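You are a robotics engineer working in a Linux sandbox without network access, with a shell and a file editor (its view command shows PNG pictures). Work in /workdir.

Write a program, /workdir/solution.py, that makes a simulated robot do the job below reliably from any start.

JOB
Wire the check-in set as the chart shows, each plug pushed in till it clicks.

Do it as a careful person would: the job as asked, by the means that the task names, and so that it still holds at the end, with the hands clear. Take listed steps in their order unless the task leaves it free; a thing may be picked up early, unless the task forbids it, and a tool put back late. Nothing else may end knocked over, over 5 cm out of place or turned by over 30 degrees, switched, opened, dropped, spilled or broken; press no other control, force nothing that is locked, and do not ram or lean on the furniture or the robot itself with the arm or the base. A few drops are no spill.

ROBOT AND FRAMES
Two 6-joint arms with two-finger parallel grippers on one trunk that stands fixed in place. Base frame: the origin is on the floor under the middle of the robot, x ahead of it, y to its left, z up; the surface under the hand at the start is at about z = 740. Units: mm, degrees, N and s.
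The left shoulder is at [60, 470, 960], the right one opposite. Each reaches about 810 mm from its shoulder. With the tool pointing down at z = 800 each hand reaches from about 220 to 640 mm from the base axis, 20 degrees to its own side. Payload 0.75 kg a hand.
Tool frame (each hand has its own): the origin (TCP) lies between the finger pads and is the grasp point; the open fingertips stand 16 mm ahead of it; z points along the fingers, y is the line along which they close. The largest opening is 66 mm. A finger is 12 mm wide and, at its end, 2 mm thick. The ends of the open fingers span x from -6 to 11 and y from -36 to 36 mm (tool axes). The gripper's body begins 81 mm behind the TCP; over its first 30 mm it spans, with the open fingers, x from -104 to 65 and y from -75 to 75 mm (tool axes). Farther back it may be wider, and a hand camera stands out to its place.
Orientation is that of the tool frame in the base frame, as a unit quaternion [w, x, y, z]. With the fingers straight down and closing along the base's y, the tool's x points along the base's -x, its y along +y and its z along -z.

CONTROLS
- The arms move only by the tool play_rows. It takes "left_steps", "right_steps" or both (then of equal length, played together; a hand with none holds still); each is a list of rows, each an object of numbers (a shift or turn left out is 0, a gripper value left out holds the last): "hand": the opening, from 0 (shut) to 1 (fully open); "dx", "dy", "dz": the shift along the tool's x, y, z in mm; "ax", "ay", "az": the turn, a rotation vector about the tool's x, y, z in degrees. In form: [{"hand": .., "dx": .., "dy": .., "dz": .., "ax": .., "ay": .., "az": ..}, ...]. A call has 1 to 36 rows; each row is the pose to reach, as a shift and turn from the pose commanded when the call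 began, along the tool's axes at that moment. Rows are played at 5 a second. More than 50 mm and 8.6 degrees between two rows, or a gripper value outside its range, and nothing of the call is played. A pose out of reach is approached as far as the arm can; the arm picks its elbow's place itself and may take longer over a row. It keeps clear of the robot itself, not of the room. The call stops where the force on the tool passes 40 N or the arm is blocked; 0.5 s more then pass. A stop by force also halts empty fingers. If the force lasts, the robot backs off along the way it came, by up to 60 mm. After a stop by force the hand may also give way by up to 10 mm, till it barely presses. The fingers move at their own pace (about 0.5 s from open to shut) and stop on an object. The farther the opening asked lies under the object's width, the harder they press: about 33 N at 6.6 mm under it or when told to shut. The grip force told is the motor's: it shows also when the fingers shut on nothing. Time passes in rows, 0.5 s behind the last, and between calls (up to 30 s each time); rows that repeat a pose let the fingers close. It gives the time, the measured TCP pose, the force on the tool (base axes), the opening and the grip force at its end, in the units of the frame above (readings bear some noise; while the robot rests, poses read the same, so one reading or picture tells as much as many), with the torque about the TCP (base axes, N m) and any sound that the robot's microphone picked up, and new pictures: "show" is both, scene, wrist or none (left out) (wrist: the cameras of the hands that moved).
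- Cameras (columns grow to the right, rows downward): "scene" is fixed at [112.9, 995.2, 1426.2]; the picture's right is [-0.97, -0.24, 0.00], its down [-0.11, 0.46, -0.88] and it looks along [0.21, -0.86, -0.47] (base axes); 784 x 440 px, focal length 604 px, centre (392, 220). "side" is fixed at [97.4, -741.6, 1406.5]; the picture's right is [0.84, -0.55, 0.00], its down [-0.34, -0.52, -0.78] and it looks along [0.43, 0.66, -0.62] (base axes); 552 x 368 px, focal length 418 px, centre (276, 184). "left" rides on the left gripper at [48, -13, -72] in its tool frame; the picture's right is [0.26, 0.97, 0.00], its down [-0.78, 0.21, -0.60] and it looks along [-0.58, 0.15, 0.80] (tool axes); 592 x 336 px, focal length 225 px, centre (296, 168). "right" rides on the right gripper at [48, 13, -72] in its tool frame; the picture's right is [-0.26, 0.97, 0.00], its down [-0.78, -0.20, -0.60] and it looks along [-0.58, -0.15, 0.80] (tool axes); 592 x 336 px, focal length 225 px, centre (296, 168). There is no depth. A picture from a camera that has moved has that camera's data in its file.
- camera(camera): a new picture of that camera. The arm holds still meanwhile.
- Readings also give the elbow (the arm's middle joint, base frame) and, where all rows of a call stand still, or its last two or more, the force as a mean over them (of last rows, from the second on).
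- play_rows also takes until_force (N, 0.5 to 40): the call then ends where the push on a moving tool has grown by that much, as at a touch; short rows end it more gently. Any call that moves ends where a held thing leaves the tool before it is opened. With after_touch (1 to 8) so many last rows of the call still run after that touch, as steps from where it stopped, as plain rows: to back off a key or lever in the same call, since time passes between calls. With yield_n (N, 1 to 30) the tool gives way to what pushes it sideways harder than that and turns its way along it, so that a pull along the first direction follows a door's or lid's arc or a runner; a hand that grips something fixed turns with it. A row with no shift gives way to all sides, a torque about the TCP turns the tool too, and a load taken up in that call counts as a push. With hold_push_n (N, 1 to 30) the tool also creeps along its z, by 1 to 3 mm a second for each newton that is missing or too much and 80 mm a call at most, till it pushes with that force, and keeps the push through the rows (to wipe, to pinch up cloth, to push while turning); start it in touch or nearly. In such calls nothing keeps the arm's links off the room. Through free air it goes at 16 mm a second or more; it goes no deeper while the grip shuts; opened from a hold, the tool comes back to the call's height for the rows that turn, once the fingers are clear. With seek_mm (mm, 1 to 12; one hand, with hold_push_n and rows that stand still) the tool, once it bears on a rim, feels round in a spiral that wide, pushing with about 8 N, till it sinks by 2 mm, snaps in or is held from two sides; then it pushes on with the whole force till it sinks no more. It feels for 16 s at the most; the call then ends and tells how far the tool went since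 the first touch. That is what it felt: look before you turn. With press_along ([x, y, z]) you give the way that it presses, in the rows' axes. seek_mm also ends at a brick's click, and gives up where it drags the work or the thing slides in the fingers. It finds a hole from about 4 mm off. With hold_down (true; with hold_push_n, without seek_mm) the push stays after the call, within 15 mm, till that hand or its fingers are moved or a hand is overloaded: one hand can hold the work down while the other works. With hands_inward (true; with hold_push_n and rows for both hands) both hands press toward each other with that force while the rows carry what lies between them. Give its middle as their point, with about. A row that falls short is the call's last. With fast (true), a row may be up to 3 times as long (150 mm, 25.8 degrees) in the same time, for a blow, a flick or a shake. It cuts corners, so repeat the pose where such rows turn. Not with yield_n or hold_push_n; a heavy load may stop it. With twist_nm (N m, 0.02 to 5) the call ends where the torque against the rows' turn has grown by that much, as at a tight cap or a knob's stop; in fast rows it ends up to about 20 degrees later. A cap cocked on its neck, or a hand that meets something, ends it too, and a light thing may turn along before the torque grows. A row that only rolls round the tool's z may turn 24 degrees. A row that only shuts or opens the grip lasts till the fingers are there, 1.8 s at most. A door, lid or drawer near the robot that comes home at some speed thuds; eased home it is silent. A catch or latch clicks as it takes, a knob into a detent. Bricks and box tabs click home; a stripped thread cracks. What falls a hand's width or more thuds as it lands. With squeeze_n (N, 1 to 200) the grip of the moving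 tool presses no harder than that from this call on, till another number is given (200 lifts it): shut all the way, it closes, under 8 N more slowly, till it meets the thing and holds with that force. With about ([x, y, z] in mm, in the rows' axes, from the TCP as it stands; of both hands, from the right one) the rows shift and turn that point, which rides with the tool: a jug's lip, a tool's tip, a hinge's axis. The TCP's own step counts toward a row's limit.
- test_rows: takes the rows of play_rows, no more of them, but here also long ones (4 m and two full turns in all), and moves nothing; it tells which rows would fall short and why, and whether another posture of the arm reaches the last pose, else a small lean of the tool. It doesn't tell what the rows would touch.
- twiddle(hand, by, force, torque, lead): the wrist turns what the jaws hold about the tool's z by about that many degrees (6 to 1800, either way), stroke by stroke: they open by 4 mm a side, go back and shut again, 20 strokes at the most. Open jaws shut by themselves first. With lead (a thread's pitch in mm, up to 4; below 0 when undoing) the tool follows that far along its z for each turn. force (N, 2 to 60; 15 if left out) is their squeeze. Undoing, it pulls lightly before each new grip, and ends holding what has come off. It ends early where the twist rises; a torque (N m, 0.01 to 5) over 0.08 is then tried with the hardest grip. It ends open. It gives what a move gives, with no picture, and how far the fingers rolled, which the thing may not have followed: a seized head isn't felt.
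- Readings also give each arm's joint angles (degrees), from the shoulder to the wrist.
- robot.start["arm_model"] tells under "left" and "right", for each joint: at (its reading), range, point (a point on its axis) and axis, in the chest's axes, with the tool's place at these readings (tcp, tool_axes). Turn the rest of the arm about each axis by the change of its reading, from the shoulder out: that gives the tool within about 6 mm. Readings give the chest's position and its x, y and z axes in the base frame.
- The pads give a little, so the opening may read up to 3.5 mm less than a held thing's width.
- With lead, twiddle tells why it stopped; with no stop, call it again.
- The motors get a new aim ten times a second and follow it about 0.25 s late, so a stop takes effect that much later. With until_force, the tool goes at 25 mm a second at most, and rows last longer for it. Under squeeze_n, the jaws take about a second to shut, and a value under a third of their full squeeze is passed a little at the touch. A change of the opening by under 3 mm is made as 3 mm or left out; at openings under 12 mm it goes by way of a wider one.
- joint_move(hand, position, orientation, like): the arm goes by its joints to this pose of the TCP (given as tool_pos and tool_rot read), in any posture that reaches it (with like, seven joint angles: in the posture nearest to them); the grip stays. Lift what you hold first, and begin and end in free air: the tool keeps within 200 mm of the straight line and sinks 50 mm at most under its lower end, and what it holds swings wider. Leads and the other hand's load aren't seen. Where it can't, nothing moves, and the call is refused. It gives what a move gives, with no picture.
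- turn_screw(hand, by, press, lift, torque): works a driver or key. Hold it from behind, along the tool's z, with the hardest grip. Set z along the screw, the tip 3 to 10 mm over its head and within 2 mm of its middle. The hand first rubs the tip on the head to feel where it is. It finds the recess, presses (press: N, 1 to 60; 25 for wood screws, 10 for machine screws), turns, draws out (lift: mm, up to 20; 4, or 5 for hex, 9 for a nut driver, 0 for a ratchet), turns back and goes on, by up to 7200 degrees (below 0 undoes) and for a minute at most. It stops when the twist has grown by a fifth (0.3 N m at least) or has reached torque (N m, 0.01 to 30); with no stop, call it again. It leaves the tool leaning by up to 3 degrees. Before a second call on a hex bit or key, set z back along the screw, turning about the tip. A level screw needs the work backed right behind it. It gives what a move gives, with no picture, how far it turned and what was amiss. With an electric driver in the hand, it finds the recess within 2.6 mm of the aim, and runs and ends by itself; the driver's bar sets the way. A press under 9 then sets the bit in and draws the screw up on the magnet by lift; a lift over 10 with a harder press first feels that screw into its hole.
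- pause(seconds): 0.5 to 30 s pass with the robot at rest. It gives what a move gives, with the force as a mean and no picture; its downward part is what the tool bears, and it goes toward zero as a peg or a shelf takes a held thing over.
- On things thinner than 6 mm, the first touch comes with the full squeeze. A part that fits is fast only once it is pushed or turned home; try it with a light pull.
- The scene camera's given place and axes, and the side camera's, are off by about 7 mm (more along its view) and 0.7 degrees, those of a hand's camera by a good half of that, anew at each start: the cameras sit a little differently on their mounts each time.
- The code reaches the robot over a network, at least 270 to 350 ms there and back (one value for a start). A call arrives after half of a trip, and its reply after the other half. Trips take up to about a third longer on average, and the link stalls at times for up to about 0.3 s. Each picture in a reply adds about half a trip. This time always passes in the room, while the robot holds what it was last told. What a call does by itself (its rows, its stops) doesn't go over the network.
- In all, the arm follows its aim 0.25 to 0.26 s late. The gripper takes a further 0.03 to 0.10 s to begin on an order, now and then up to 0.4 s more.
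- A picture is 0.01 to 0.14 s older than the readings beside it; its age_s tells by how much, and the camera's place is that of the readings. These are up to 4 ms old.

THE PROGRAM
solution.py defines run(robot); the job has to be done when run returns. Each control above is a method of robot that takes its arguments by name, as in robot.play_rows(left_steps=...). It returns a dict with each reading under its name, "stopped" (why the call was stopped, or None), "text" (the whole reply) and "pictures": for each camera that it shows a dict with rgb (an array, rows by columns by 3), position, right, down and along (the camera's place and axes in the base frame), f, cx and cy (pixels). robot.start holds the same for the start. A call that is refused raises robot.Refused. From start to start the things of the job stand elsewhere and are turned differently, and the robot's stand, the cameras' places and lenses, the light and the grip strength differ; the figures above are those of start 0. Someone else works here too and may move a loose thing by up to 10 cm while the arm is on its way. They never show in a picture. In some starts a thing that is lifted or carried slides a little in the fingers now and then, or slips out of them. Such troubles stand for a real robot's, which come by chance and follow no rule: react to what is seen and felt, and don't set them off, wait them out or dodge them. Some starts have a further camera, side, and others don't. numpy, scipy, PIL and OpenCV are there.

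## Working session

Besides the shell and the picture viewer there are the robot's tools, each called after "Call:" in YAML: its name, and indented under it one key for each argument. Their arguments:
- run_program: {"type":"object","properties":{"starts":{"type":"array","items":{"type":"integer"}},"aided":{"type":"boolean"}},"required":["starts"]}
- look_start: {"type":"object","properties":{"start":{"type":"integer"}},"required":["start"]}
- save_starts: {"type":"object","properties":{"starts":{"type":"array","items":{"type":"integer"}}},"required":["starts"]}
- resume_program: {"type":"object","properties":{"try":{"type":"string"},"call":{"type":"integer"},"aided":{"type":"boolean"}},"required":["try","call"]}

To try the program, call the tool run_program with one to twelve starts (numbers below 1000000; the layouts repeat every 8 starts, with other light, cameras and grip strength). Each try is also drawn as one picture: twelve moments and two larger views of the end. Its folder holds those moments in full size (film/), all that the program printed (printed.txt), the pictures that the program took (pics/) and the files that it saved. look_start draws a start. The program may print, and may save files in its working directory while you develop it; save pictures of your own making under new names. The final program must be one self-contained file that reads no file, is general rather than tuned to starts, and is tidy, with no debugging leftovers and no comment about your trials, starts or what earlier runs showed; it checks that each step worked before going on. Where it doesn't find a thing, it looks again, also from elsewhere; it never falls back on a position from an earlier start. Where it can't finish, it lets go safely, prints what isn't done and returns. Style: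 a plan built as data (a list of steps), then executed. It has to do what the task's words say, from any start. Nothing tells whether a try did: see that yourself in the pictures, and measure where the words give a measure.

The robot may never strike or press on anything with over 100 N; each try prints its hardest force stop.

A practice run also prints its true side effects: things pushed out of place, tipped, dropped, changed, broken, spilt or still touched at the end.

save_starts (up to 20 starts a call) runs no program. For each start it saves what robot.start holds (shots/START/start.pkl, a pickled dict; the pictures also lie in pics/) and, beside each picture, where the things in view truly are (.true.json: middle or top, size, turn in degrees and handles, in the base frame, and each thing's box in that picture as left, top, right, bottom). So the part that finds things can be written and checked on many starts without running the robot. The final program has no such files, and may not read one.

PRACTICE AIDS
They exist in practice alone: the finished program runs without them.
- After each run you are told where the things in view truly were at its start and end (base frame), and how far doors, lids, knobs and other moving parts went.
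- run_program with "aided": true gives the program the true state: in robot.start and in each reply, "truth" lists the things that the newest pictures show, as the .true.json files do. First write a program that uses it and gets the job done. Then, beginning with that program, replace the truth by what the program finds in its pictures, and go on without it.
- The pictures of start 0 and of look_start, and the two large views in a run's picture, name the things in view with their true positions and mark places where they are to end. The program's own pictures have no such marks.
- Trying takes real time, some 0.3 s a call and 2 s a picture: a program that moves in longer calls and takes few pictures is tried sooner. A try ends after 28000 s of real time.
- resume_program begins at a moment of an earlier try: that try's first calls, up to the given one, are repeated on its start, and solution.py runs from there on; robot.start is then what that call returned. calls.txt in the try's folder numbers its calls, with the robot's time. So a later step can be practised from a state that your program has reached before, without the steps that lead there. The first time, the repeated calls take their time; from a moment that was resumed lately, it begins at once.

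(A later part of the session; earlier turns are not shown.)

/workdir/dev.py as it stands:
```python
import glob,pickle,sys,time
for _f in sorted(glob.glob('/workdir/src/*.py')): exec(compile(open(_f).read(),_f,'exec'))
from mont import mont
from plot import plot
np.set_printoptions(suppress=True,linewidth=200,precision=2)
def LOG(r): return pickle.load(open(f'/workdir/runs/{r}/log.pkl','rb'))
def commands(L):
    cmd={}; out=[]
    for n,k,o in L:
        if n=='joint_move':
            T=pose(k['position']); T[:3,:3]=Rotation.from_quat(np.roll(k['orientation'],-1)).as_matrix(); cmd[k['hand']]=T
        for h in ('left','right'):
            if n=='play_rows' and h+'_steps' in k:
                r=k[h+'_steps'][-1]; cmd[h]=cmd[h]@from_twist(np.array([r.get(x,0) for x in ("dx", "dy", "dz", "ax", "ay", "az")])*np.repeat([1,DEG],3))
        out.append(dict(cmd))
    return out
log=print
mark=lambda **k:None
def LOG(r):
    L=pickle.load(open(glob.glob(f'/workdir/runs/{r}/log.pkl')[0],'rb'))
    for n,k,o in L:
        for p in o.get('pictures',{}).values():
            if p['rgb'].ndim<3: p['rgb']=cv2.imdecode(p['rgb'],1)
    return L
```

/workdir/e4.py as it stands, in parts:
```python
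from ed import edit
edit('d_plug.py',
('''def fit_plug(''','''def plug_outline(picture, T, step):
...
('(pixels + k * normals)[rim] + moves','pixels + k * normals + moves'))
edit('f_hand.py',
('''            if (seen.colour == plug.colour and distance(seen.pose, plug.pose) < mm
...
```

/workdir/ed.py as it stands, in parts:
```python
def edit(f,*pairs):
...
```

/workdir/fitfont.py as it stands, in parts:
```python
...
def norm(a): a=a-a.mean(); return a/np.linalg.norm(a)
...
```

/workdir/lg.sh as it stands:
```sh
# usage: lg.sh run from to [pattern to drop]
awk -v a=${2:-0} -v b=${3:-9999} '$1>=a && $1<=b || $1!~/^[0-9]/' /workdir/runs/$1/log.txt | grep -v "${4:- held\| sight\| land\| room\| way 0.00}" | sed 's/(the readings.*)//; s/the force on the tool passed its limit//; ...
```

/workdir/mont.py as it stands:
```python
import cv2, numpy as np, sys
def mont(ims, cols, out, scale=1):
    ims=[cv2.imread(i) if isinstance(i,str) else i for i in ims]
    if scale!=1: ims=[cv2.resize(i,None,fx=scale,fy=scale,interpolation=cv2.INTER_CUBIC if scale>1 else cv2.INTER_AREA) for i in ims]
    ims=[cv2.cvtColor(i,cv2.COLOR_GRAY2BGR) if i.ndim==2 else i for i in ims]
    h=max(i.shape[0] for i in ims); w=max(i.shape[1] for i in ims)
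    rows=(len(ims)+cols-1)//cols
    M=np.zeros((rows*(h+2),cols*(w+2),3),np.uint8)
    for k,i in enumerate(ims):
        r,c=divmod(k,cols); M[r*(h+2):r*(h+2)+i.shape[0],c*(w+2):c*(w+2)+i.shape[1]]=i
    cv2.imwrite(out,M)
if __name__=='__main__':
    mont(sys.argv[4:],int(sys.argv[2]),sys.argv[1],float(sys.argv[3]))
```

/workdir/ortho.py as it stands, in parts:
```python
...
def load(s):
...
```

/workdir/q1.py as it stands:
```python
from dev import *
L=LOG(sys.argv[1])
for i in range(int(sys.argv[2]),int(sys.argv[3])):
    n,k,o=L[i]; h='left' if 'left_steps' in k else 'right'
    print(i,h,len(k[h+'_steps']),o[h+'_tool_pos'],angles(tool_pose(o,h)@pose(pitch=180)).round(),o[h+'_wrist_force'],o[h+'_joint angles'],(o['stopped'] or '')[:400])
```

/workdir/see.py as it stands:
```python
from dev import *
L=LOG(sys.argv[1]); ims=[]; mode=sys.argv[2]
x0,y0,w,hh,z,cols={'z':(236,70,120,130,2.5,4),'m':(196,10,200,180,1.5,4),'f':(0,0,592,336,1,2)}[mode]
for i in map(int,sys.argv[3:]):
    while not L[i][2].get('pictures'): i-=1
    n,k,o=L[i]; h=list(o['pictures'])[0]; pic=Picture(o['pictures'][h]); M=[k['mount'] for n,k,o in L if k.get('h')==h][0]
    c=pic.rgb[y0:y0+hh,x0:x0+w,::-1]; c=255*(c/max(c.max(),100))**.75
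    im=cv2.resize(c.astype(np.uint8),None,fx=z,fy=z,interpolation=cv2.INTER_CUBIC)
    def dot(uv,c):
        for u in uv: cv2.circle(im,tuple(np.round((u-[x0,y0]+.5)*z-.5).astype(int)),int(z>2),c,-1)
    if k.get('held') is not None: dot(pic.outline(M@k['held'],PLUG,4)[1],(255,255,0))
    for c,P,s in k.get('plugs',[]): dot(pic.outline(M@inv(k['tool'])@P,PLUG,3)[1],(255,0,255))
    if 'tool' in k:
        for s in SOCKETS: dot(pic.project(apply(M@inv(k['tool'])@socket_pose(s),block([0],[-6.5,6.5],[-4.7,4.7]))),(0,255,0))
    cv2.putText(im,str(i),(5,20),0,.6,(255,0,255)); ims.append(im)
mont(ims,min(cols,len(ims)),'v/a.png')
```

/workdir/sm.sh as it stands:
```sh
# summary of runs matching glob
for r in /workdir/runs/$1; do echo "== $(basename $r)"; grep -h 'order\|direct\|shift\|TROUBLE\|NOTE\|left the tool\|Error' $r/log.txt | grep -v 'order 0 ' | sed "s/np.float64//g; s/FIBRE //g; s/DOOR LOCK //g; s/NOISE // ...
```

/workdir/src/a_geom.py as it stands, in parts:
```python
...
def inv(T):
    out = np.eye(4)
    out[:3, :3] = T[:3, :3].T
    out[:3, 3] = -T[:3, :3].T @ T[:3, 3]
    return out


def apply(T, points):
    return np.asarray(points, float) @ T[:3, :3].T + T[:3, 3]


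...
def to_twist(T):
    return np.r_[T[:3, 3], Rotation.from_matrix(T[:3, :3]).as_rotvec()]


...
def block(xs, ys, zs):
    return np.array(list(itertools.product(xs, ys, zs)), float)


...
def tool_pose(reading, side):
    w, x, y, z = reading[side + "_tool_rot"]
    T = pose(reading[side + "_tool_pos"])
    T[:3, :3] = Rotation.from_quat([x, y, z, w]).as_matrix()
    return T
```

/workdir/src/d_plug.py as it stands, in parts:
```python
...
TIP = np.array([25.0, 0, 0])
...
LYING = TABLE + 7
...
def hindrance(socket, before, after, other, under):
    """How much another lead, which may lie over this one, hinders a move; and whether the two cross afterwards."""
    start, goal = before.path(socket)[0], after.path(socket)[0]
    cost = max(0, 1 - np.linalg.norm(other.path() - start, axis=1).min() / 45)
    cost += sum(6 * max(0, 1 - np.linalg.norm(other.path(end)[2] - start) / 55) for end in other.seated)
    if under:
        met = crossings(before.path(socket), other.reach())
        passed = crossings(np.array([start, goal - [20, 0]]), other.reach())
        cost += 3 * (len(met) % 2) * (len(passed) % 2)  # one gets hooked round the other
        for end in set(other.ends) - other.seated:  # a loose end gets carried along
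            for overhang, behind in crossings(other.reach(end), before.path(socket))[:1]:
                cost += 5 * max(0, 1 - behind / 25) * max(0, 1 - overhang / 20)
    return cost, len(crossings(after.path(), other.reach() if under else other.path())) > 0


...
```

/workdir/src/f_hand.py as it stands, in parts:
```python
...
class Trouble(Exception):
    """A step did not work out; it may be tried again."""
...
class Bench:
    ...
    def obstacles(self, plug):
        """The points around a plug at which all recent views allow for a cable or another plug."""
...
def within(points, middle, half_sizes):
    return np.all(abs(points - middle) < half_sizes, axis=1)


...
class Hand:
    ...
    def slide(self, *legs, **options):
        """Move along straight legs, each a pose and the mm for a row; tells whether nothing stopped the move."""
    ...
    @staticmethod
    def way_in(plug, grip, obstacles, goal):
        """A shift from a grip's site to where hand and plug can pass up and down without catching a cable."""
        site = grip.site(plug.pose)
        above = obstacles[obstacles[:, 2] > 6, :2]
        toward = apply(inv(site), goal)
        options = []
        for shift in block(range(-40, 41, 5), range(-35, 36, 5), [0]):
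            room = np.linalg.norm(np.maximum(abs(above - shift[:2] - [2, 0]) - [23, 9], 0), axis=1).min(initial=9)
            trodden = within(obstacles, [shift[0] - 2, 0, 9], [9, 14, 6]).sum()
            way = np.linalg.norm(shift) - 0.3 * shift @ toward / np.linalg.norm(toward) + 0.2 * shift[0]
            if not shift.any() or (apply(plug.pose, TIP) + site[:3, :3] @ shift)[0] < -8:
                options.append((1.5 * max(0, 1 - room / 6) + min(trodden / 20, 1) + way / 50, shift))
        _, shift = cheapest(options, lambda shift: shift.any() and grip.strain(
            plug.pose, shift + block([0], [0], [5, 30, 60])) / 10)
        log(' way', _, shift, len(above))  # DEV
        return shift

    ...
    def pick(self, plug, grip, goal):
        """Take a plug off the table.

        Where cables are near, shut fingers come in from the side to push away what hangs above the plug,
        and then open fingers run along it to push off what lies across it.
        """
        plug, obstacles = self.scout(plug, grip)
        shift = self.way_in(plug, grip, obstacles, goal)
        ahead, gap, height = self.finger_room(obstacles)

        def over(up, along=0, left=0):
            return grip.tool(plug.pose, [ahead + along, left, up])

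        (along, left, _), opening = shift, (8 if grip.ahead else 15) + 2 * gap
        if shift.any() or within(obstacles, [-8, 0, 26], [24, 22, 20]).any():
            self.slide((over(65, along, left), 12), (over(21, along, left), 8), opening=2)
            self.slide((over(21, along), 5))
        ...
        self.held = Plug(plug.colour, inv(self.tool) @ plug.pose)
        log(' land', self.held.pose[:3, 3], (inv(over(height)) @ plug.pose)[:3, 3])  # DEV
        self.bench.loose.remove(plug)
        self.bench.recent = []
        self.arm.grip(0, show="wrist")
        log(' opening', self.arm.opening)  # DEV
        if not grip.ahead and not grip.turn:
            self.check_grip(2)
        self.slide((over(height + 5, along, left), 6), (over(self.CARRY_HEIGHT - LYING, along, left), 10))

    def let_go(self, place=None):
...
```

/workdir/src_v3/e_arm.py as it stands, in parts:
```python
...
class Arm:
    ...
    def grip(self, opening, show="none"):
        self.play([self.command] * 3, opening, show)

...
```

Call:
run_program:
  starts: [1000,1001,1002,1003,1020,1028,1005,1006,1007]
  aided: true

```text
start 1000: the program ran to its end; ended at 649 s after 229 calls; force stops 0; side effects: none; picture: runs/025_start1000/film.png
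truly, at the start (base frame, mm): blue lead middle [345.0, 101.0, 742.0]; blue plug middle [476.0, 86.0, 746.0], turned -116.0 degrees; blue plug middle [437.0, 5.0, 746.0], turned -116.0 degrees; red lead middle [356.0, 282.0, 742.0]; red plug middle [478.0, 232.0, 746.0], turned -132.0 degrees; red plug middle [418.0, 165.0, 746.0], turned -132.0 degrees; yellow lead middle [310.0, -294.0, 744.0]; yellow plug middle [432.0, -347.0, 746.0], turned -135.0 degrees; yellow plug middle [368.0, -411.0, 746.0], turned -132.0 degrees; green lead middle [310.0, -273.0, 744.0]; green plug middle [400.0, -176.0, 746.0], turned -64.0 degrees; green plug middle [441.0, -257.0, 747.0], turned -63.0 degrees
truly, at the end (base frame, mm): blue lead middle [438.0, 65.0, 759.0]; blue plug middle [566.0, 177.0, 781.0], turned -100.0 degrees; blue plug middle [517.0, -85.0, 781.0], turned -101.0 degrees; red lead middle [412.0, -9.0, 759.0]; red plug middle [545.0, 64.0, 781.0], turned -100.0 degrees; red plug middle [507.0, -128.0, 781.0], turned -104.0 degrees; yellow lead middle [394.0, -140.0, 762.0]; yellow plug middle [525.0, -43.0, 781.0], turned -100.0 degrees; yellow plug middle [480.0, -280.0, 781.0], turned -101.0 degrees; green lead middle [369.0, -261.0, 759.0]; green plug middle [500.0, -173.0, 781.0], turned -101.0 degrees; green plug middle [459.0, -392.0, 781.0], turned -101.0 degrees
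All eight plugs have clicked in as the chart shows.

start 1001: the program ran to its end; ended at 850 s after 301 calls; force stops 0; side effects: none; picture: runs/025_start1001/film.png
truly, at the start (base frame, mm): blue lead middle [286.0, 25.0, 749.0]; blue plug middle [404.0, 85.0, 753.0], turned -83.0 degrees; blue plug middle [415.0, -5.0, 753.0], turned -83.0 degrees; red lead middle [357.0, 224.0, 749.0]; red plug middle [470.0, 293.0, 753.0], turned -79.0 degrees; red plug middle [488.0, 204.0, 753.0], turned -79.0 degrees; yellow lead middle [310.0, -289.0, 749.0]; yellow plug middle [420.0, -214.0, 753.0], turned -76.0 degrees; yellow plug middle [442.0, -302.0, 753.0], turned -76.0 degrees; green lead middle [339.0, -98.0, 749.0]; green plug middle [471.0, -85.0, 753.0], turned -104.0 degrees; green plug middle [448.0, -173.0, 753.0], turned -104.0 degrees
truly, at the end (base frame, mm): blue lead middle [449.0, 150.0, 769.0]; blue plug middle [525.0, 287.0, 789.0], turned -92.0 degrees; blue plug middle [515.0, 20.0, 788.0], turned -92.0 degrees; red lead middle [405.0, 64.0, 766.0]; red plug middle [520.0, 173.0, 788.0], turned -93.0 degrees; red plug middle [514.0, -24.0, 788.0], turned -94.0 degrees; yellow lead middle [402.0, -52.0, 768.0]; yellow plug middle [517.0, 63.0, 788.0], turned -91.0 degrees; yellow plug middle [508.0, -177.0, 789.0], turned -93.0 degrees; green lead middle [395.0, -177.0, 766.0]; green plug middle [512.0, -69.0, 788.0], turned -92.0 degrees; green plug middle [504.0, -292.0, 788.0], turned -92.0 degrees
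80 TROUBLE the fingers don't hold the plug alone
175 TROUBLE the plug is not where it was
220 STOP stopped in row 8 (right hand): the held thing left the tool; the commanded pose is now the
220 TROUBLE the arm was stopped on its way
All eight plugs have clicked in as the chart shows.

start 1002: the program ran to its end; ended at 630 s after 221 calls; force stops 0; side effects: none; picture: runs/025_start1002/film.png
truly, at the start (base frame, mm): blue lead middle [330.0, 134.0, 749.0]; blue plug middle [447.0, 197.0, 753.0], turned -81.0 degrees; blue plug middle [461.0, 108.0, 753.0], turned -81.0 degrees; red lead middle [317.0, 275.0, 749.0]; red plug middle [436.0, 332.0, 753.0], turned -84.0 degrees; red plug middle [445.0, 242.0, 753.0], turned -84.0 degrees; yellow lead middle [371.0, -271.0, 749.0]; yellow plug middle [439.0, -157.0, 753.0], turned -50.0 degrees; yellow plug middle [496.0, -226.0, 753.0], turned -50.0 degrees; green lead middle [353.0, -106.0, 749.0]; green plug middle [429.0, 3.0, 753.0], turned -55.0 degrees; green plug middle [481.0, -71.0, 753.0], turned -55.0 degrees
truly, at the end (base frame, mm): blue lead middle [400.0, 193.0, 768.0]; blue plug middle [492.0, 338.0, 788.0], turned -84.0 degrees; blue plug middle [520.0, 72.0, 788.0], turned -87.0 degrees; red lead middle [398.0, 118.0, 767.0]; red plug middle [503.0, 224.0, 787.0], turned -86.0 degrees; red plug middle [525.0, 28.0, 788.0], turned -84.0 degrees; yellow lead middle [432.0, -45.0, 773.0]; yellow plug middle [515.0, 114.0, 788.0], turned -81.0 degrees; yellow plug middle [540.0, -125.0, 788.0], turned -83.0 degrees; green lead middle [434.0, -115.0, 769.0]; green plug middle [529.0, -16.0, 788.0], turned -84.0 degrees; green plug middle [552.0, -238.0, 788.0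], turned -85.0 degrees
All eight plugs have clicked in as the chart shows.

start 1003: the program ran to its end; ended at 830 s after 275 calls; force stops 0; side effects: none; picture: runs/025_start1003/film.png
truly, at the start (base frame, mm): blue lead middle [328.0, 77.0, 736.0]; blue plug middle [456.0, 110.0, 740.0], turned -95.0 degrees; blue plug middle [448.0, 20.0, 740.0], turned -95.0 degrees; red lead middle [268.0, 194.0, 736.0]; red plug middle [386.0, 255.0, 740.0], turned -83.0 degrees; red plug middle [398.0, 166.0, 740.0], turned -83.0 degrees; yellow lead middle [280.0, -153.0, 739.0]; yellow plug middle [410.0, -228.0, 740.0], turned -132.0 degrees; yellow plug middle [300.0, -276.0, 740.0], turned -145.0 degrees; green lead middle [281.0, -133.0, 737.0]; green plug middle [390.0, -66.0, 740.0], turned -81.0 degrees; green plug middle [417.0, -152.0, 741.0], turned -84.0 degrees
truly, at the end (base frame, mm): blue lead middle [438.0, 113.0, 754.0]; blue plug middle [560.0, 233.0, 775.0], turned -97.0 degrees; blue plug middle [526.0, -32.0, 775.0], turned -98.0 degrees; red lead middle [418.0, 18.0, 754.0]; red plug middle [545.0, 119.0, 775.0], turned -96.0 degrees; red plug middle [520.0, -76.0, 775.0], turned -98.0 degrees; yellow lead middle [429.0, -89.0, 766.0]; yellow plug middle [501.0, -228.0, 776.0], turned -97.0 degrees; yellow plug middle [531.0, 11.0, 775.0], turned -96.0 degrees; green lead middle [389.0, -217.0, 753.0]; green plug middle [515.0, -120.0, 775.0], turned -97.0 degrees; green plug middle [487.0, -342.0, 775.0], turned -97.0 degrees
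60 STOP stopped in row 6 (right hand): the held thing left the tool; the commanded pose is now the
148 STOP stopped in row 8 (right hand): the held thing left the tool; the commanded pose is now the
150 TROUBLE the fingers don't hold the plug alone
All eight plugs have clicked in as the chart shows.

start 1020: the program ran to its end; ended at 642 s after 227 calls; force stops 0; side effects: none; picture: runs/025_start1020/film.png
truly, at the start (base frame, mm): blue lead middle [330.0, 158.0, 751.0]; blue plug middle [478.0, 177.0, 753.0], turned -98.0 degrees; blue plug middle [411.0, 48.0, 753.0], turned -118.0 degrees; red lead middle [281.0, 249.0, 750.0]; red plug middle [348.0, 347.0, 753.0], turned -51.0 degrees; red plug middle [369.0, 340.0, 753.0], turned -27.0 degrees; yellow lead middle [293.0, -164.0, 749.0]; yellow plug middle [410.0, -101.0, 753.0], turned -82.0 degrees; yellow plug middle [423.0, -191.0, 753.0], turned -82.0 degrees; green lead middle [349.0, 58.0, 749.0]; green plug middle [459.0, 141.0, 753.0], turned -73.0 degrees; green plug middle [478.0, 44.0, 753.0], turned -74.0 degrees
truly, at the end (base frame, mm): blue lead middle [478.0, 209.0, 803.0]; blue plug middle [503.0, 362.0, 787.0], turned -81.0 degrees; blue plug middle [530.0, 97.0, 788.0], turned -86.0 degrees; red lead middle [409.0, 139.0, 767.0]; red plug middle [515.0, 248.0, 788.0], turned -84.0 degrees; red plug middle [535.0, 52.0, 788.0], turned -84.0 degrees; yellow lead middle [428.0, 8.0, 769.0]; yellow plug middle [526.0, 139.0, 788.0], turned -81.0 degrees; yellow plug middle [551.0, -100.0, 788.0], turned -84.0 degrees; green lead middle [442.0, -88.0, 764.0]; green plug middle [539.0, 8.0, 787.0], turned -83.0 degrees; green plug middle [562.0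, -213.0, 787.0], turned -87.0 degrees
All eight plugs have clicked in as the chart shows.

start 1028: the program ran to its end; ended at 722 s after 251 calls; force stops 1, the hardest at 40 N; side effects: none; picture: runs/025_start1028/film.png
truly, at the start (base frame, mm): blue lead middle [330.0, 158.0, 735.0]; blue plug middle [478.0, 177.0, 737.0], turned -98.0 degrees; blue plug middle [411.0, 48.0, 738.0], turned -118.0 degrees; red lead middle [281.0, 249.0, 734.0]; red plug middle [348.0, 347.0, 737.0], turned -51.0 degrees; red plug middle [369.0, 340.0, 737.0], turned -27.0 degrees; yellow lead middle [293.0, -164.0, 733.0]; yellow plug middle [410.0, -101.0, 737.0], turned -82.0 degrees; yellow plug middle [423.0, -191.0, 737.0], turned -82.0 degrees; green lead middle [349.0, 58.0, 733.0]; green plug middle [459.0, 141.0, 737.0], turned -73.0 degrees; green plug middle [478.0, 44.0, 737.0], turned -74.0 degrees
truly, at the end (base frame, mm): blue lead middle [425.0, 190.0, 756.0]; blue plug middle [503.0, 362.0, 772.0], turned -81.0 degrees; blue plug middle [531.0, 96.0, 772.0], turned -84.0 degrees; red lead middle [408.0, 142.0, 752.0]; red plug middle [514.0, 248.0, 772.0], turned -84.0 degrees; red plug middle [535.0, 53.0, 772.0], turned -85.0 degrees; yellow lead middle [428.0, 10.0, 753.0]; yellow plug middle [526.0, 140.0, 772.0], turned -83.0 degrees; yellow plug middle [551.0, -100.0, 773.0], turned -84.0 degrees; green lead middle [443.0, -85.0, 751.0]; green plug middle [538.0, 8.0, 772.0], turned -83.0 degrees; green plug middle [561.0, -213.0, 773.0], turned -88.0 degrees
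193 HEARD thud
193 TROUBLE the arm was stopped on its way
194 STOP stopped in row 5 (right hand): the force on the tool passed its limit at 40 N (the reading
194 TROUBLE the arm was stopped on its way
All eight plugs have clicked in as the chart shows.

start 1005: the program ran to its end; ended at 726 s after 248 calls; force stops 0; side effects: none; picture: runs/025_start1005/film.png
truly, at the start (base frame, mm): blue lead middle [325.0, -22.0, 746.0]; blue plug middle [428.0, 61.0, 748.0], turned -71.0 degrees; blue plug middle [458.0, -24.0, 748.0], turned -72.0 degrees; red lead middle [308.0, 285.0, 744.0]; red plug middle [433.0, 329.0, 748.0], turned -90.0 degrees; red plug middle [432.0, 239.0, 748.0], turned -90.0 degrees; yellow lead middle [311.0, -257.0, 744.0]; yellow plug middle [392.0, -152.0, 748.0], turned -57.0 degrees; yellow plug middle [441.0, -227.0, 748.0], turned -57.0 degrees; green lead middle [352.0, 53.0, 744.0]; green plug middle [474.0, 105.0, 748.0], turned -87.0 degrees; green plug middle [479.0, 15.0, 748.0], turned -87.0 degrees; wiring chart middle [795.0, 95.0, 934.0], turned -84.0 degrees
truly, at the end (base frame, mm): blue lead middle [395.0, 198.0, 766.0]; blue plug middle [483.0, 353.0, 783.0], turned -83.0 degrees; blue plug middle [512.0, 87.0, 783.0], turned -84.0 degrees; red lead middle [393.0, 149.0, 763.0]; red plug middle [496.0, 239.0, 783.0], turned -84.0 degrees; red plug middle [516.0, 44.0, 783.0], turned -87.0 degrees; yellow lead middle [410.0, 0.0, 764.0]; yellow plug middle [507.0, 130.0, 783.0], turned -83.0 degrees; yellow plug middle [533.0, -109.0, 784.0], turned -84.0 degrees; green lead middle [429.0, -102.0, 759.0]; green plug middle [521.0, -1.0, 783.0], turned -83.0 degrees; green plug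 middle [546.0, -223.0, 783.0], turned -85.0 degrees
All eight plugs have clicked in as the chart shows.

start 1006: the program ran to its end; ended at 586 s after 211 calls; force stops 0; side effects: none; picture: runs/025_start1006/film.png
truly, at the start (base frame, mm): blue lead middle [341.0, 23.0, 741.0]; blue plug middle [474.0, 34.0, 745.0], turned -105.0 degrees; blue plug middle [451.0, -53.0, 745.0], turned -105.0 degrees; red lead middle [387.0, 183.0, 741.0]; red plug middle [520.0, 175.0, 745.0], turned -113.0 degrees; red plug middle [484.0, 92.0, 745.0], turned -113.0 degrees; yellow lead middle [265.0, -202.0, 742.0]; yellow plug middle [398.0, -199.0, 745.0], turned -108.0 degrees; yellow plug middle [369.0, -285.0, 745.0], turned -109.0 degrees; green lead middle [305.0, -174.0, 741.0]; green plug middle [436.0, -151.0, 745.0], turned -100.0 degrees; green plug middle [421.0, -239.0, 745.0], turned -100.0 degrees; wiring chart middle [781.0, -186.0, 931.0], turned -103.0 degrees
truly, at the end (base frame, mm): blue lead middle [437.0, 51.0, 760.0]; blue plug middle [571.0, 160.0, 780.0], turned -103.0 degrees; blue plug middle [511.0, -101.0, 780.0], turned -104.0 degrees; red lead middle [410.0, -20.0, 759.0]; red plug middle [545.0, 48.0, 780.0], turned -103.0 degrees; red plug middle [501.0, -144.0, 780.0], turned -104.0 degrees; yellow lead middle [385.0, -152.0, 759.0]; yellow plug middle [521.0, -59.0, 780.0], turned -102.0 degrees; yellow plug middle [466.0, -293.0, 780.0], turned -105.0 degrees; green lead middle [357.0, -264.0, 758.0]; green plug middle [491.0, -187.0, 780.0], turned -103.0 degrees; green plug middle [440.0, -404.0, 780.0], turned -105.0 degrees
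All eight plugs have clicked in as the chart shows.

start 1007: the program ran to its end; ended at 676 s after 226 calls; force stops 0; side effects: none; picture: runs/025_start1007/film.png
truly, at the start (base frame, mm): blue lead middle [281.0, 70.0, 742.0]; blue plug middle [411.0, 29.0, 745.0], turned -127.0 degrees; blue plug middle [348.0, -43.0, 745.0], turned -127.0 degrees; red lead middle [343.0, 215.0, 741.0]; red plug middle [475.0, 211.0, 745.0], turned -112.0 degrees; red plug middle [442.0, 127.0, 745.0], turned -111.0 degrees; yellow lead middle [268.0, -287.0, 741.0]; yellow plug middle [396.0, -252.0, 745.0], turned -95.0 degrees; yellow plug middle [388.0, -342.0, 745.0], turned -95.0 degrees; green lead middle [335.0, -56.0, 741.0]; green plug middle [468.0, -60.0, 745.0], turned -112.0 degrees; green plug middle [434.0, -144.0, 745.0], turned -112.0 degrees
truly, at the end (base frame, mm): blue lead middle [425.0, 102.0, 760.0]; blue plug middle [544.0, 227.0, 780.0], turned -96.0 degrees; blue plug middle [516.0, -40.0, 780.0], turned -96.0 degrees; red lead middle [406.0, 28.0, 759.0]; red plug middle [532.0, 112.0, 779.0], turned -96.0 degrees; red plug middle [512.0, -84.0, 780.0], turned -96.0 degrees; yellow lead middle [398.0, -104.0, 758.0]; yellow plug middle [520.0, 3.0, 779.0], turned -94.0 degrees; yellow plug middle [496.0, -236.0, 780.0], turned -97.0 degrees; green lead middle [384.0, -223.0, 758.0]; green plug middle [507.0, -128.0, 780.0], turned -95.0 degrees; green plug middle [484.0, -350.0, 780.0], turned -99.0 degrees
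All eight plugs have clicked in as the chart shows.
```

```bash
cd /workdir && cp -r src src_v4; sh sm.sh '025_start10[02][0138]' | grep -v ' d \(left\|right\)'; python3 q1.py 025_start1028 187 198 | cut -c1-190; sh lg.sh 025_start1028 176 200; sh lg.sh 025_start1003 58 66; sh lg.sh 025_start1003 140 150;  sh lg.sh 025_start1001 212 220 xx
```

```text
== 025_start1000
32 order 3 [B D C MODEM HUB A WRITER METER] 213
34 B blue[-108 96][-16 1 -2] shift 3 0 0 left 15
82 C red[-157 250][-31 1 4] shift 3 0 0 left 15
== 025_start1001
29 order 4 [B A C HUB MODEM METER~ WRITER METER D] 462
49 A yellow[-101 -214][16 0 -3] shift 3 0 0 right 15
80 TROUBLE the fingers dont hold the plug alone
153 MODEM blue[-24 196][21 1 0] shift 5 -56 0 left 15
169 MODEM blue[-24 200][26 0 -4] shift 4 -44 0 left 35
175 TROUBLE the plug is not where it was
179 MODEM blue[-24 200][26 1 -2] shift 4 -56 0 left 15
213 METER yellow[-103 -244][-62 0 1] shift 3 0 0 right 15
220 STOP  the held thing left the tool; the commanded pose is now the
220 TROUBLE the arm was stopped on its way
224 METER yellow[-103 -177][-55 1 13] shift 3 0 0 right 15
== 025_start1003
33 order 4 [B A WRITER D C MODEM HUB METER] 167
53 A yellow[-104 -185][-34 1 5] shift 3 0 0 right 15
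60 STOP  the held thing left the tool; the commanded pose is now the
65 A yellow[-206 -247][-49 2 -2] shift 3 0 0 right 15
76 A yellow[-138 39][42 1 0] shift 3 0 0 right 15
148 STOP  the held thing left the tool; the commanded pose is now the
150 TROUBLE the fingers dont hold the plug alone
177 C red[-166 201][15 1 -1] shift 3 0 0 left 15
== 025_start1020
27 order 6 [MODEM B~ WRITER D B C HUB A METER] 254
51 B blue[-133 -5][-60 0 10] shift 3 0 0 left 15
163 A yellow[-153 -162][2 1 -2] shift 3 0 0 right 15
== 025_start1028
29 order 6 [MODEM B~ WRITER D B C HUB A METER] 262
49 B blue[-134 -5][-58 0 12] shift 3 0 0 left 15
65 WRITER green[-71 -24][11 2 0] direct 1 0 0 right 37
151 NOTE pivot
179 A yellow[-153 -161][2 0 -1] shift 3 0 0 right 15
193 TROUBLE the arm was stopped on its way
194 TROUBLE the arm was stopped on its way
187 right 3 [407.0, -99.2, 747.6] [ 11. -16.  -1.] [-6.1, -8.0, 3.8] [51.4, 42.3, 0.0, 90.1, -19.0, 37.7, 55.0] 
188 right 8 [406.3, -99.8, 812.0] [ 11. -16.  -2.] [-1.0, -0.2, -5.4] [51.4, 34.7, 0.0, 89.6, -16.2, 45.8, 51.2] 
189 right 13 [396.2, 18.5, 796.9] [ 56. -13.  -3.] [-4.0, -18.7, 1.0] [56.6, 50.6, 0.0, 61.7, -4.3, 54.5, 2.9] 
190 right 11 [400.1, 21.1, 751.1] [ 56. -14.  -3.] [1.1, -17.0, 5.7] [56.5, 55.6, 0.0, 61.4, -4.5, 48.9, 3.7] 
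191 right 3 [403.4, 22.2, 751.5] [ 55. -15.  -3.] [7.7, -6.4, 3.8] [56.2, 55.6, 0.0, 61.4, -4.4, 48.2, 3.7] 
192 right 9 [404.3, 21.1, 818.4] [ 55. -15.  -3.] [2.6, -2.1, -5.7] [56.1, 49.1, 0.0, 60.4, -4.2, 55.7, 3.3] 
193 right 13 [400.7, -6.0, 839.5] [ 1. -3. -4.] [-1.0, -30.2, -4.0] [55.5, 56.3, 0.0, 41.1, -5.2, 84.1, 55.4] 
194 right 18 [394.4, -55.3, 857.1] [ 1. -4. -2.] [-6.3, -11.9, 0.2] [52.8, 41.6, 0.0, 65.6, -4.7, 72.2, 53.5] stopped in row 5 (right hand): the force on the tool passed its limit at 40 N (t
195 right 17 [328.7, -415.3, 1006.5] [ 0. -0. -0.] [6.8, 2.7, 2.2] [11.7, -15.1, 0.0, 116.4, -0.2, 78.5, 11.6] 
196 left 16 [496.9, 137.7, 863.2] [ 7.  2. -0.] [-11.0, 8.4, 0.1] [36.8, 46.6, 0.0, 54.9, 1.4, 79.7, 43.9] 
197 left 10 [337.6, 38.6, 848.0] [8. 1. 0.] [7.5, -10.5, -2.4] [56.7, 39.3, 0.0, 71.6, 1.4, 70.1, 63.8] 
179 rest 1.03 [-175. -20. -34.5] 50.00
179 A yellow[-153.2 -161.9 -34.9][ 2 0 -1] shift 3.58 0 0 right 15
187 opening 13.80
193 HEARD thud
193 TROUBLE the arm was stopped on its way
194 STOP stopped in row 5 (right hand): at 40 N (the reading
194 TROUBLE the arm was stopped on its way
196 seat A []
197 A yellow[-139.2 -63.4 -34.5][16 0 0] direct 0.34 0 0 left 27
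199 way 1.42 [15. 20. 0.] 1139
cpu 57
59 opening 14.10
65 rest 0.66 [-145. 40. -34.5] -10.00
65 A yellow[-206.3 -247.3 -35.5][-49 2 -2] shift 3.58 0 0 right 15
cpu 81
147 opening 14.10
150 TROUBLE the fingers don't hold the plug alone
cpu 81
213 rest 1.85 [-130. -40. -34.5] -30.00
213 NOISE METER yellow[-103.9 -244.1 -34.7][-62 0 1] shift 3.58 0 0 right 15
214 sight yellow[-104.4 -244. -34.8][-62 0 0] 2.00
214 way 0.00 [0. 0. 0.] 0
214 room ((0.21285714285714286), -2, 7, 0.7)
216 sight yellow[-104.7 -244. -35. ][-63 -2 -3] 2.00
217 land [ 0.8 -0.5 11.7] [ 1.2 0. 11.2]
218 opening 13.90
218 held [ 0.5 -0.1 11.8] [ 0.3 13.5 -0.2] 1.00 1 13.90
220 STOP stopped in row 8 (right hand): the held thing left the tool; the commanded pose is now the
220 TROUBLE the arm was stopped on its way
cpu 80
```

```bash
cd /workdir && python3 - <<'E'
from dev import *
L=LOG('025_start1028')
for i in range(174,196):
    n,k,o=L[i]; print(i,[a for a in k if 'steps' in a][0][0],o['time'],o['left_tool_pos'],o['left_wrist_force'],o['right_elbow'],o['right_opening'])
print(L[193][2]['text'][:600])
E
ls runs/025_start1028/film; python3 see.py 025_start1028 f 193 197
```

```text
174 l 507.1 [508.8, 251.6, 781.1] [-17.7, 2.5, 1.5] [41.0, -473.0, 1265.1] 26.9
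175 l 508.7 [508.8, 251.7, 781.2] [-0.5, -1.2, 1.2] [41.0, -473.0, 1265.1] 26.9
176 l 510.4 [509.8, 251.0, 781.7] [3.0, -2.4, -2.0] [41.0, -473.0, 1265.1] 26.9
177 l 512.4 [510.1, 249.7, 822.1] [-0.1, -1.8, -5.6] [41.0, -473.0, 1265.1] 26.9
178 l 516.2 [328.8, 420.5, 1009.0] [-0.8, -0.1, -4.8] [41.0, -473.0, 1265.1] 26.9
179 r 520.1 [328.8, 420.5, 1009.0] [0.5, -1.0, -4.5] [196.9, -306.0, 1179.0] 66.0
180 r 533.8 [328.8, 420.5, 1009.1] [-0.1, -1.3, -4.8] [189.0, -301.9, 1181.1] 66.0
181 r 536.2 [328.8, 420.5, 1009.1] [0.3, -0.4, -5.7] [195.7, -330.2, 1196.0] 66.0
182 r 540.1 [328.9, 420.5, 1009.1] [-0.3, -2.1, -4.9] [207.8, -285.0, 1153.1] 2.5
183 r 541.4 [328.9, 420.5, 1009.1] [0.3, -1.3, -3.8] [207.8, -285.0, 1153.1] 2.5
184 r 543.0 [328.9, 420.5, 1009.1] [0.4, -1.5, -3.9] [207.8, -285.0, 1153.1] 28.5
185 r 544.3 [328.9, 420.5, 1009.1] [0.2, -1.5, -4.2] [209.0, -284.0, 1152.0] 28.5
186 r 547.3 [328.9, 420.5, 1009.1] [-0.7, -1.0, -4.0] [212.9, -278.1, 1142.0] 28.5
187 r 548.9 [328.9, 420.5, 1009.1] [0.1, -1.4, -3.8] [214.1, -278.0, 1141.9] 13.8
188 r 551.5 [328.9, 420.5, 1009.1] [-0.6, -0.7, -3.5] [197.1, -298.0, 1173.1] 13.8
189 r 555.0 [328.9, 420.5, 1009.1] [0.0, -1.5, -3.9] [208.2, -245.0, 1103.9] 13.8
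190 r 558.1 [328.9, 420.5, 1009.1] [0.1, -0.7, -3.5] [214.9, -236.0, 1080.1] 13.8
191 r 559.8 [328.9, 420.5, 1009.1] [-0.2, -1.3, -3.9] [216.1, -236.0, 1079.9] 25.1
192 r 562.4 [328.9, 420.5, 1009.1] [-0.5, -1.5, -4.2] [208.0, -248.9, 1111.2] 26.2
193 r 565.9 [328.9, 420.5, 1009.1] [-0.2, -0.6, -4.4] [220.2, -237.1, 1077.1] 63.9
194 r 568.0 [328.9, 420.8, 1009.3] [0.0, 0.6, 0.2] [207.0, -276.0, 1145.0] 66.0
195 r 572.4 [328.9, 420.9, 1009.3] [1.1, 1.3, 1.2] [40.0, -474.1, 1264.9] 66.0
time: 565.9
left_tool_pos: [328.9, 420.5, 1009.1]
left_tool_rot: [-0.001, -0.001, 1.0, 0.002]
left_wrist_force: [-0.2, -0.6, -4.4]
left_mean force: [-0.37, -1.19, -4.18]
left_ft_torque: [0.04, -0.15, 0.07]
left_opening: 26.9
left_finger_force: 0.1
left_joint angles: [10.6, -15.1, 0.0, 115.9, -0.2, 79.3, 10.7]
left_elbow: [39.9, 473.9, 1264.8]
right_tool_pos: [400.7, -6.0, 839.5]
right_tool_rot: [0.03, -0.006, 0.999, -0.036]
right_wrist_force: [-1.0, -30.2, -4.0]
right_mean force: [0.16, -30.21, -4.44]
right_ft_torque: [-0.39, -0.56, -0.13]
right_opening: 63.9
right_finger_force: 0.0
right_join
00_0s.png
01_29s.png
02_80s.png
03_108s.png
04_137s.png
05_173s.png
06_242s.png
07_303s.png
08_376s.png
09_465s.png
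10_646s.png
11_722s.png
```

View /workdir/runs/025_start1028/film.png

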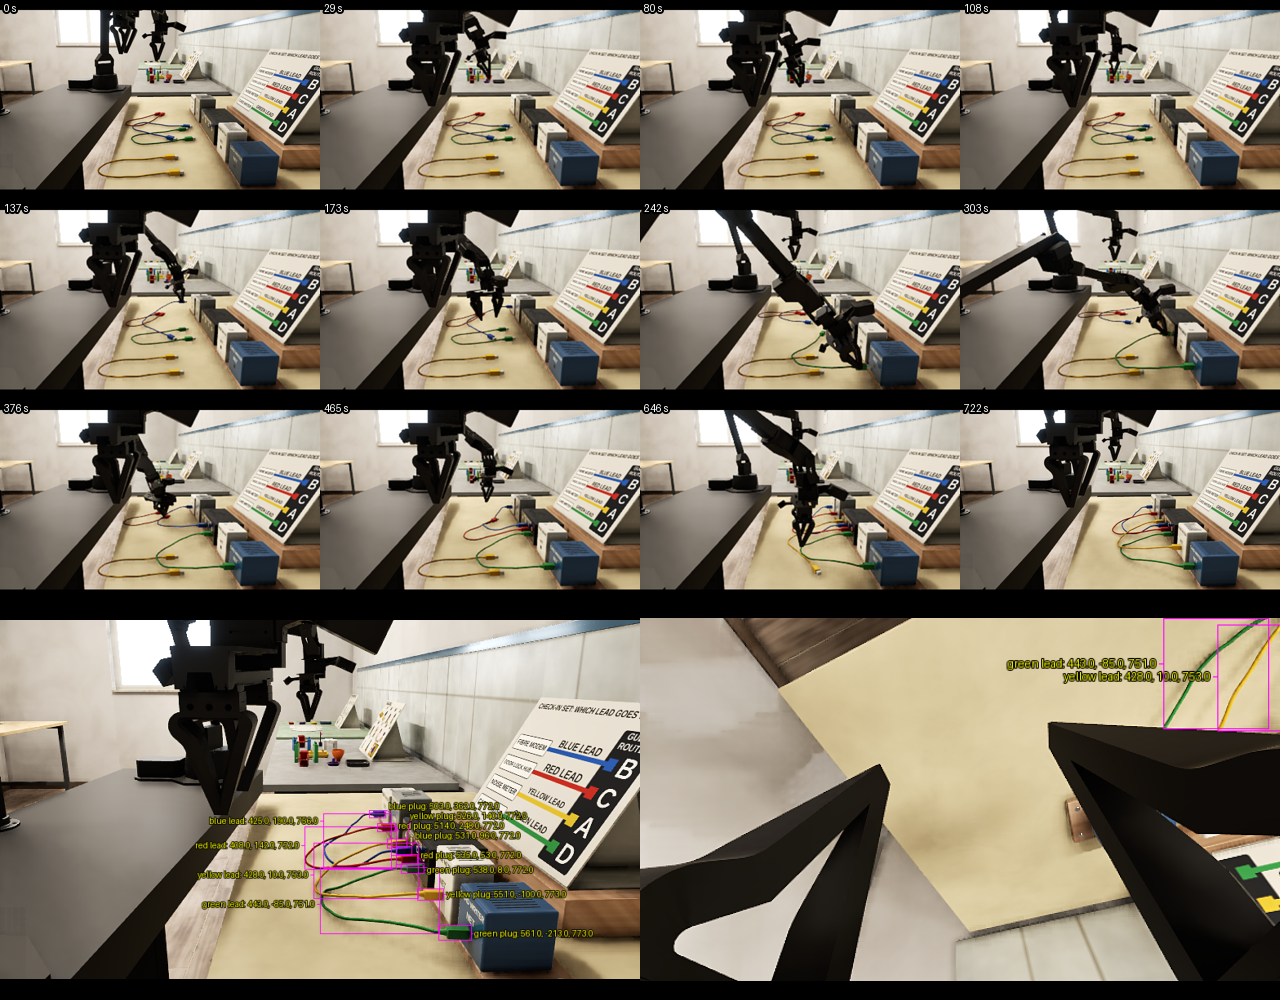

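```bash
cd /workdir && python3 see.py 025_start1028 f 180 187 193 197; python3 - <<'E'
from dev import *
L=LOG('025_start1028')
for i in (189,193,194): print(i,{a:round(b) for a,b in L[i][1]['right_steps'][-1].items()}, to_twist(inv(tool_pose(L[i-1][2],'right'))@tool_pose(L[i][2],'right'))[:3])
print(L[193][2]['text'][600:1300])
for t in L[193][2].get('truth',[]): print(str(t)[:110])
E
```

```text
189 {'dx': 23, 'dy': 142, 'dz': 16, 'ax': -12, 'ay': 2, 'az': -46} [ -7.59 118.56  14.51]
193 {'dx': 26, 'dy': 60, 'dz': -19, 'ax': 6, 'ay': 16, 'az': 47} [ 18.04 -13.96 -25.93]
194 {'dx': 65, 'dy': -428, 'dz': -149, 'ax': -3, 'ay': 3, 'az': 1} [  5.94 -50.38 -14.38]
t angles: [55.5, 56.3, 0.0, 41.1, -5.2, 84.1, 55.4]
right_elbow: [220.2, -237.1, 1077.1]
right joints allow a turn about the tool's z of: [120.0, -230.0]
chest position: [0.3, -0.1, 960.2]
chest axes: [[1.0, 0.0, -0.0003], [0.0, 1.0, 0.0003], [0.0003, -0.0003, 1.0]]
heard: thud
{'name': 'blue lead', 'centre': [435.0, 185.0, 774.0], 'corners': [[471.0, 354.0, 772.0], [405.0, 81.0, 780.0]
{'name': 'blue plug', 'centre': [503.0, 362.0, 772.0], 'size': [15.0, 14.0, 49.0], 'yaw': -81.0, 'tilt': 90, '
{'name': 'blue plug', 'centre': [531.0, 96.0, 772.0], 'size': [15.0, 14.0, 49.0], 'yaw': -84.0, 'tilt': 91, 'f
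{'name': 'red lead', 'centre': [408.0, 141.0, 752.0], 'corners': [[357.0, 186.0, 742.0], [361.0, 92.0, 736.0],
{'name': 'red plug', 'centre': [514.0, 248.0, 772.0], 'size': [15.0, 14.0, 49.0], 'yaw': -85.0, 'tilt': 91, 'f
{'name': 'red plug', 'centre': [535.0, 53.0, 772.0], 'size': [15.0, 14.0, 49.0], 'yaw': -84.0, 'tilt': 91, 'fo
{'name': 'yellow lead', 'centre': [300.0, -104.0, 733.0], 'corners': [[235.0, -142.0, 732.0], [403.0, -187.0, 
{'name': 'yellow plug', 'centre': [415.0, -1.0, 737.0], 'size': [15.0, 14.0, 49.0], 'yaw': -69.0, 'tilt': 90, 
{'name': 'yellow plug', 'centre': [425.0, -191.0, 737.0], 'size': [15.0, 14.0, 49.0], 'yaw': -100.0, 'tilt': 9
{'name': 'green lead', 'centre': [458.0, -59.0, 799.0], 'corners': [[389.0, 27.0, 825.0], [532.0, -211.0, 774.
{'name': 'green plug', 'centre': [538.0, 10.0, 773.0], 'size': [15.0, 14.0, 49.0], 'yaw': -88.0, 'tilt': 87, '
{'name': 'green plug', 'centre': [561.0, -213.0, 773.0], 'size': [15.0, 14.0, 49.0], 'yaw': -89.0, 'tilt': 89,
{'name': 'wiring chart', 'centre': [814.0, 103.0, 923.0], 'size': [420.0, 193.0, 265.0], 'yaw': -84.0, 'tilt':
```

View /workdir/v/a.png

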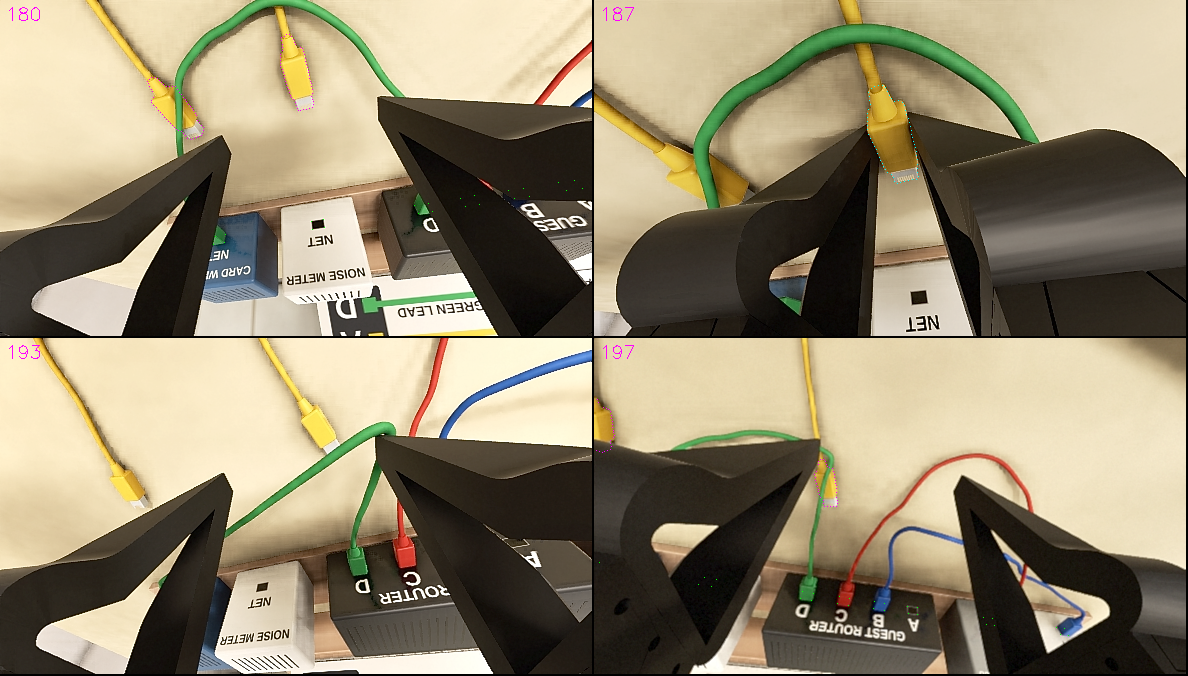

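```bash
cd /workdir && cat > e5.py <<'E'
from ed import edit
edit('d_plug.py',
('''        cost += 3 * (len(met) % 2) * (len(passed) % 2)  # one gets hooked round the other
''','''        if len(met) and len(passed) % 2:
            cost += 3 * (len(met) % 2)  # one gets hooked round the other
            cost += 3 * (len(other.seated) == 2) * max(0, 1 - met[0, 0] / 15)  # the fingers drag the other taut
'''))
edit('f_hand.py',
('''    def way_in(plug, grip, obstacles, goal):''','''        _, shift = cheapest''','''    def passage(plug, grip, obstacles, goal, forward=0):
        """A shift from a grip's site, best that far forward, to where hand and plug pass up and down freely."""
        site = grip.site(plug.pose)
        above = obstacles[obstacles[:, 2] > 6, :2]
        toward = apply(inv(site), goal)
        options = []
        for shift in block(range(-40, max(40, forward) + 1, 5), range(-35, 36, 5), [0]):
            room = np.linalg.norm(np.maximum(abs(above - shift[:2] - [2, 0]) - [23, 9], 0), axis=1).min(initial=9)
            trodden = within(obstacles, [shift[0] - 2, 0, 9], [9, 14, 6]).sum()
            way = np.linalg.norm(shift - [forward, 0, 0]) - 0.3 * shift @ toward / np.linalg.norm(toward) + 0.2 * shift[0]
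            if not shift.any() or (apply(plug.pose, TIP) + site[:3, :3] @ shift)[0] < (-40 if forward else -8):
                options.append((1.5 * max(0, 1 - room / 6) + min(trodden / 20, 1) + way / (50 + forward), shift))
'''),
('''        and then open fingers run along it to push off what lies across it.
''','''        and then open fingers run along it to push off what lies across it. If a lead lies over the cable
        behind the plug, the plug is drawn forward before it is lifted, so that this lead stays down.
'''),
('''        shift = self.way_in(plug, grip, obstacles, goal)
''','''        shift = way_out = self.passage(plug, grip, obstacles, goal)
        if not grip.ahead and not grip.turn and within(obstacles, [-44, 0, 6], [22, 6, 8]).any():
            way_out = self.passage(plug, grip, obstacles, goal, 60)
            log('NOTE out', shift, way_out)  # DEV
'''),
('''        self.slide((over(height + 5, along, left), 6), (over(self.CARRY_HEIGHT - LYING, along, left), 10))
''','''        self.slide((over(height + 5, *way_out[:2]), 6), (over(self.CARRY_HEIGHT - LYING, *way_out[:2]), 10))
        if self.arm.opening < 1.5 or self.arm.reply["stopped"]:
            raise Trouble("the plug was not lifted")
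'''))
E
python3 e5.py; python3 q6.py x; grep -h ' opening' runs/0{16,22,23,25}*/log.txt | awk '{print int($3*2)/2}' | sort -n | uniq -c | tr '\n' ';'; python3 - <<'E'
from dev import *
for r,i in (('025_start1003',60),('025_start1003',148),('025_start1001',220),('023_start1007',182)):
    L=pickle.load(open(f'runs/{r}/log.pkl','rb')); print([(L[j][2]['right_opening'],L[j][2].get('heard')) for j in range(i-1,i+3)])
E
```

```text
L 0
  3.2  B | D | C:0.7 | b r0.0+0.2 | c | A:1.2 | d y0.0+0.8 | a g0.4
L 1
  5.5  C:0.2 | c | A:0.9 | b:0.1 r0.0+1.4 | a~:2.0 | d | a | D | B r0.9
L 2
  4.7  B | A:0.5 | a | d y0.0+1.6 | D | C:0.2 | c~:2.0 | b r0.0+0.1 | c b0.4
L 3
  4.9  B | A:0.8 g0.0+2.1 | d y0.0+1.0 | D | C:0.7 | b r0.0+0.1 | c | a g0.3
L 4
  8.5  b:0.3 r0.0+0.1 g0.1 | B~:2.0 g0.6 | d:0.8 | D | B | C:0.6 b0.3 | c | A:0.5 g0.0+2.2 | a g0.9
L 5
  12.7  b:0.9 | B~:2.0 g0.1 | A:0.8 | a | d:0.4 y0.0+0.4 | D y3.7 | C b0.0+1.6 | B r0.2 | c b2.6
L 6
  3.3  B | A g0.2 | D:0.4 | C:0.2 | c | d y0.0+1.0 | a | b r0.5+1.0
L 7
  4.0  b:0.4 | A:0.8 | d | D | C | c b1.0 | B r0.6 y0.5 | a g0.7
      6 0;      1 1;      2 2;      6 2.5;      2 3;      1 6.5;      1 11;      3 12.5;      3 13;    256 13.5;     97 14;      1 15;      1 15.5;      1 18;      9 18.5;[(14.1, None), (0.0, None), (0.0, None), (0.0, None)]
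[(14.1, None), (0.0, None), (0.0, None), (0.0, None)]
[(13.9, None), (0.0, None), (13.0, None), (13.0, None)]
[(13.9, None), (0.0, None), (0.0, None), (0.0, None)]
```

```bash
cd /workdir && cat > e6.py <<'E'
from ed import edit
edit('d_plug.py',
('''        if len(met) and len(passed) % 2:''','''        for end in set(other.ends)''','''        cost += 3 * (len(met) % 2) * (len(passed) % 2)  # one gets hooked round the other
'''))
edit('f_hand.py',
('''        if self.arm.opening < 1.5 or self.arm.reply["stopped"]:''','''        if self.arm.opening < 0.5 or self.arm.reply["stopped"]:'''))
E
python3 e6.py; sh build.sh; sh lg.sh 025_start1001 125 200 ' held\| sight\| land\| push\| lined'; python3 see.py 025_start1001 f 132 153 174 179
```

```text
135 DOOR LOCK HUB red[-68.6 288.1 -34.6][57 0 -1] direct 0.00 0 0 left 27
136 way 0.00 [0. 0. 0.] 0
136 room ((0.21285714285714286), -2, 7, 0.7)
141 opening 13.90
153 rest 0.22 [-70. 240. -34.5] 50.00
153 FIBRE MODEM blue[-24.8 196.4 -34.6][21 1 0] shift 5.74 -56 0 left 15
155 way 0.60 [-20. 15. 0.] 235
155 room ((0.5128571428571428), -2, 7, 0.7)
163 opening 0.00
169 rest 0.22 [-70. 240. -34.5] 50.00
169 FIBRE MODEM blue[-24.1 200.1 -34.6][26 0 -4] shift 4.85 -44 0 left 35
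171 way 0.27 [ 0. 15. 0.] 203
171 room ((0.21285714285714286), -2, 7, 0.7)
175 TROUBLE the plug is not where it was
178 seat FIBRE MODEM []
179 rest 0.22 [-70. 240. -34.5] 50.00
179 FIBRE MODEM blue[-24.2 200. -34.6][26 1 -2] shift 4.74 -56 0 left 15
181 way 0.23 [-5. 15. 0.] 856
181 room ((0.21285714285714286), -2, 7, 0.7)
188 opening 3.30
194 FIBRE MODEM blue[-67.3 233.5 -34.7][45 0 -6] direct 0.01 0 0 left 22
195 way 0.00 [0. 0. 0.] 0
195 room ((0.21285714285714286), -2, 7, 0.7)
199 opening 13.90
cpu 80
```

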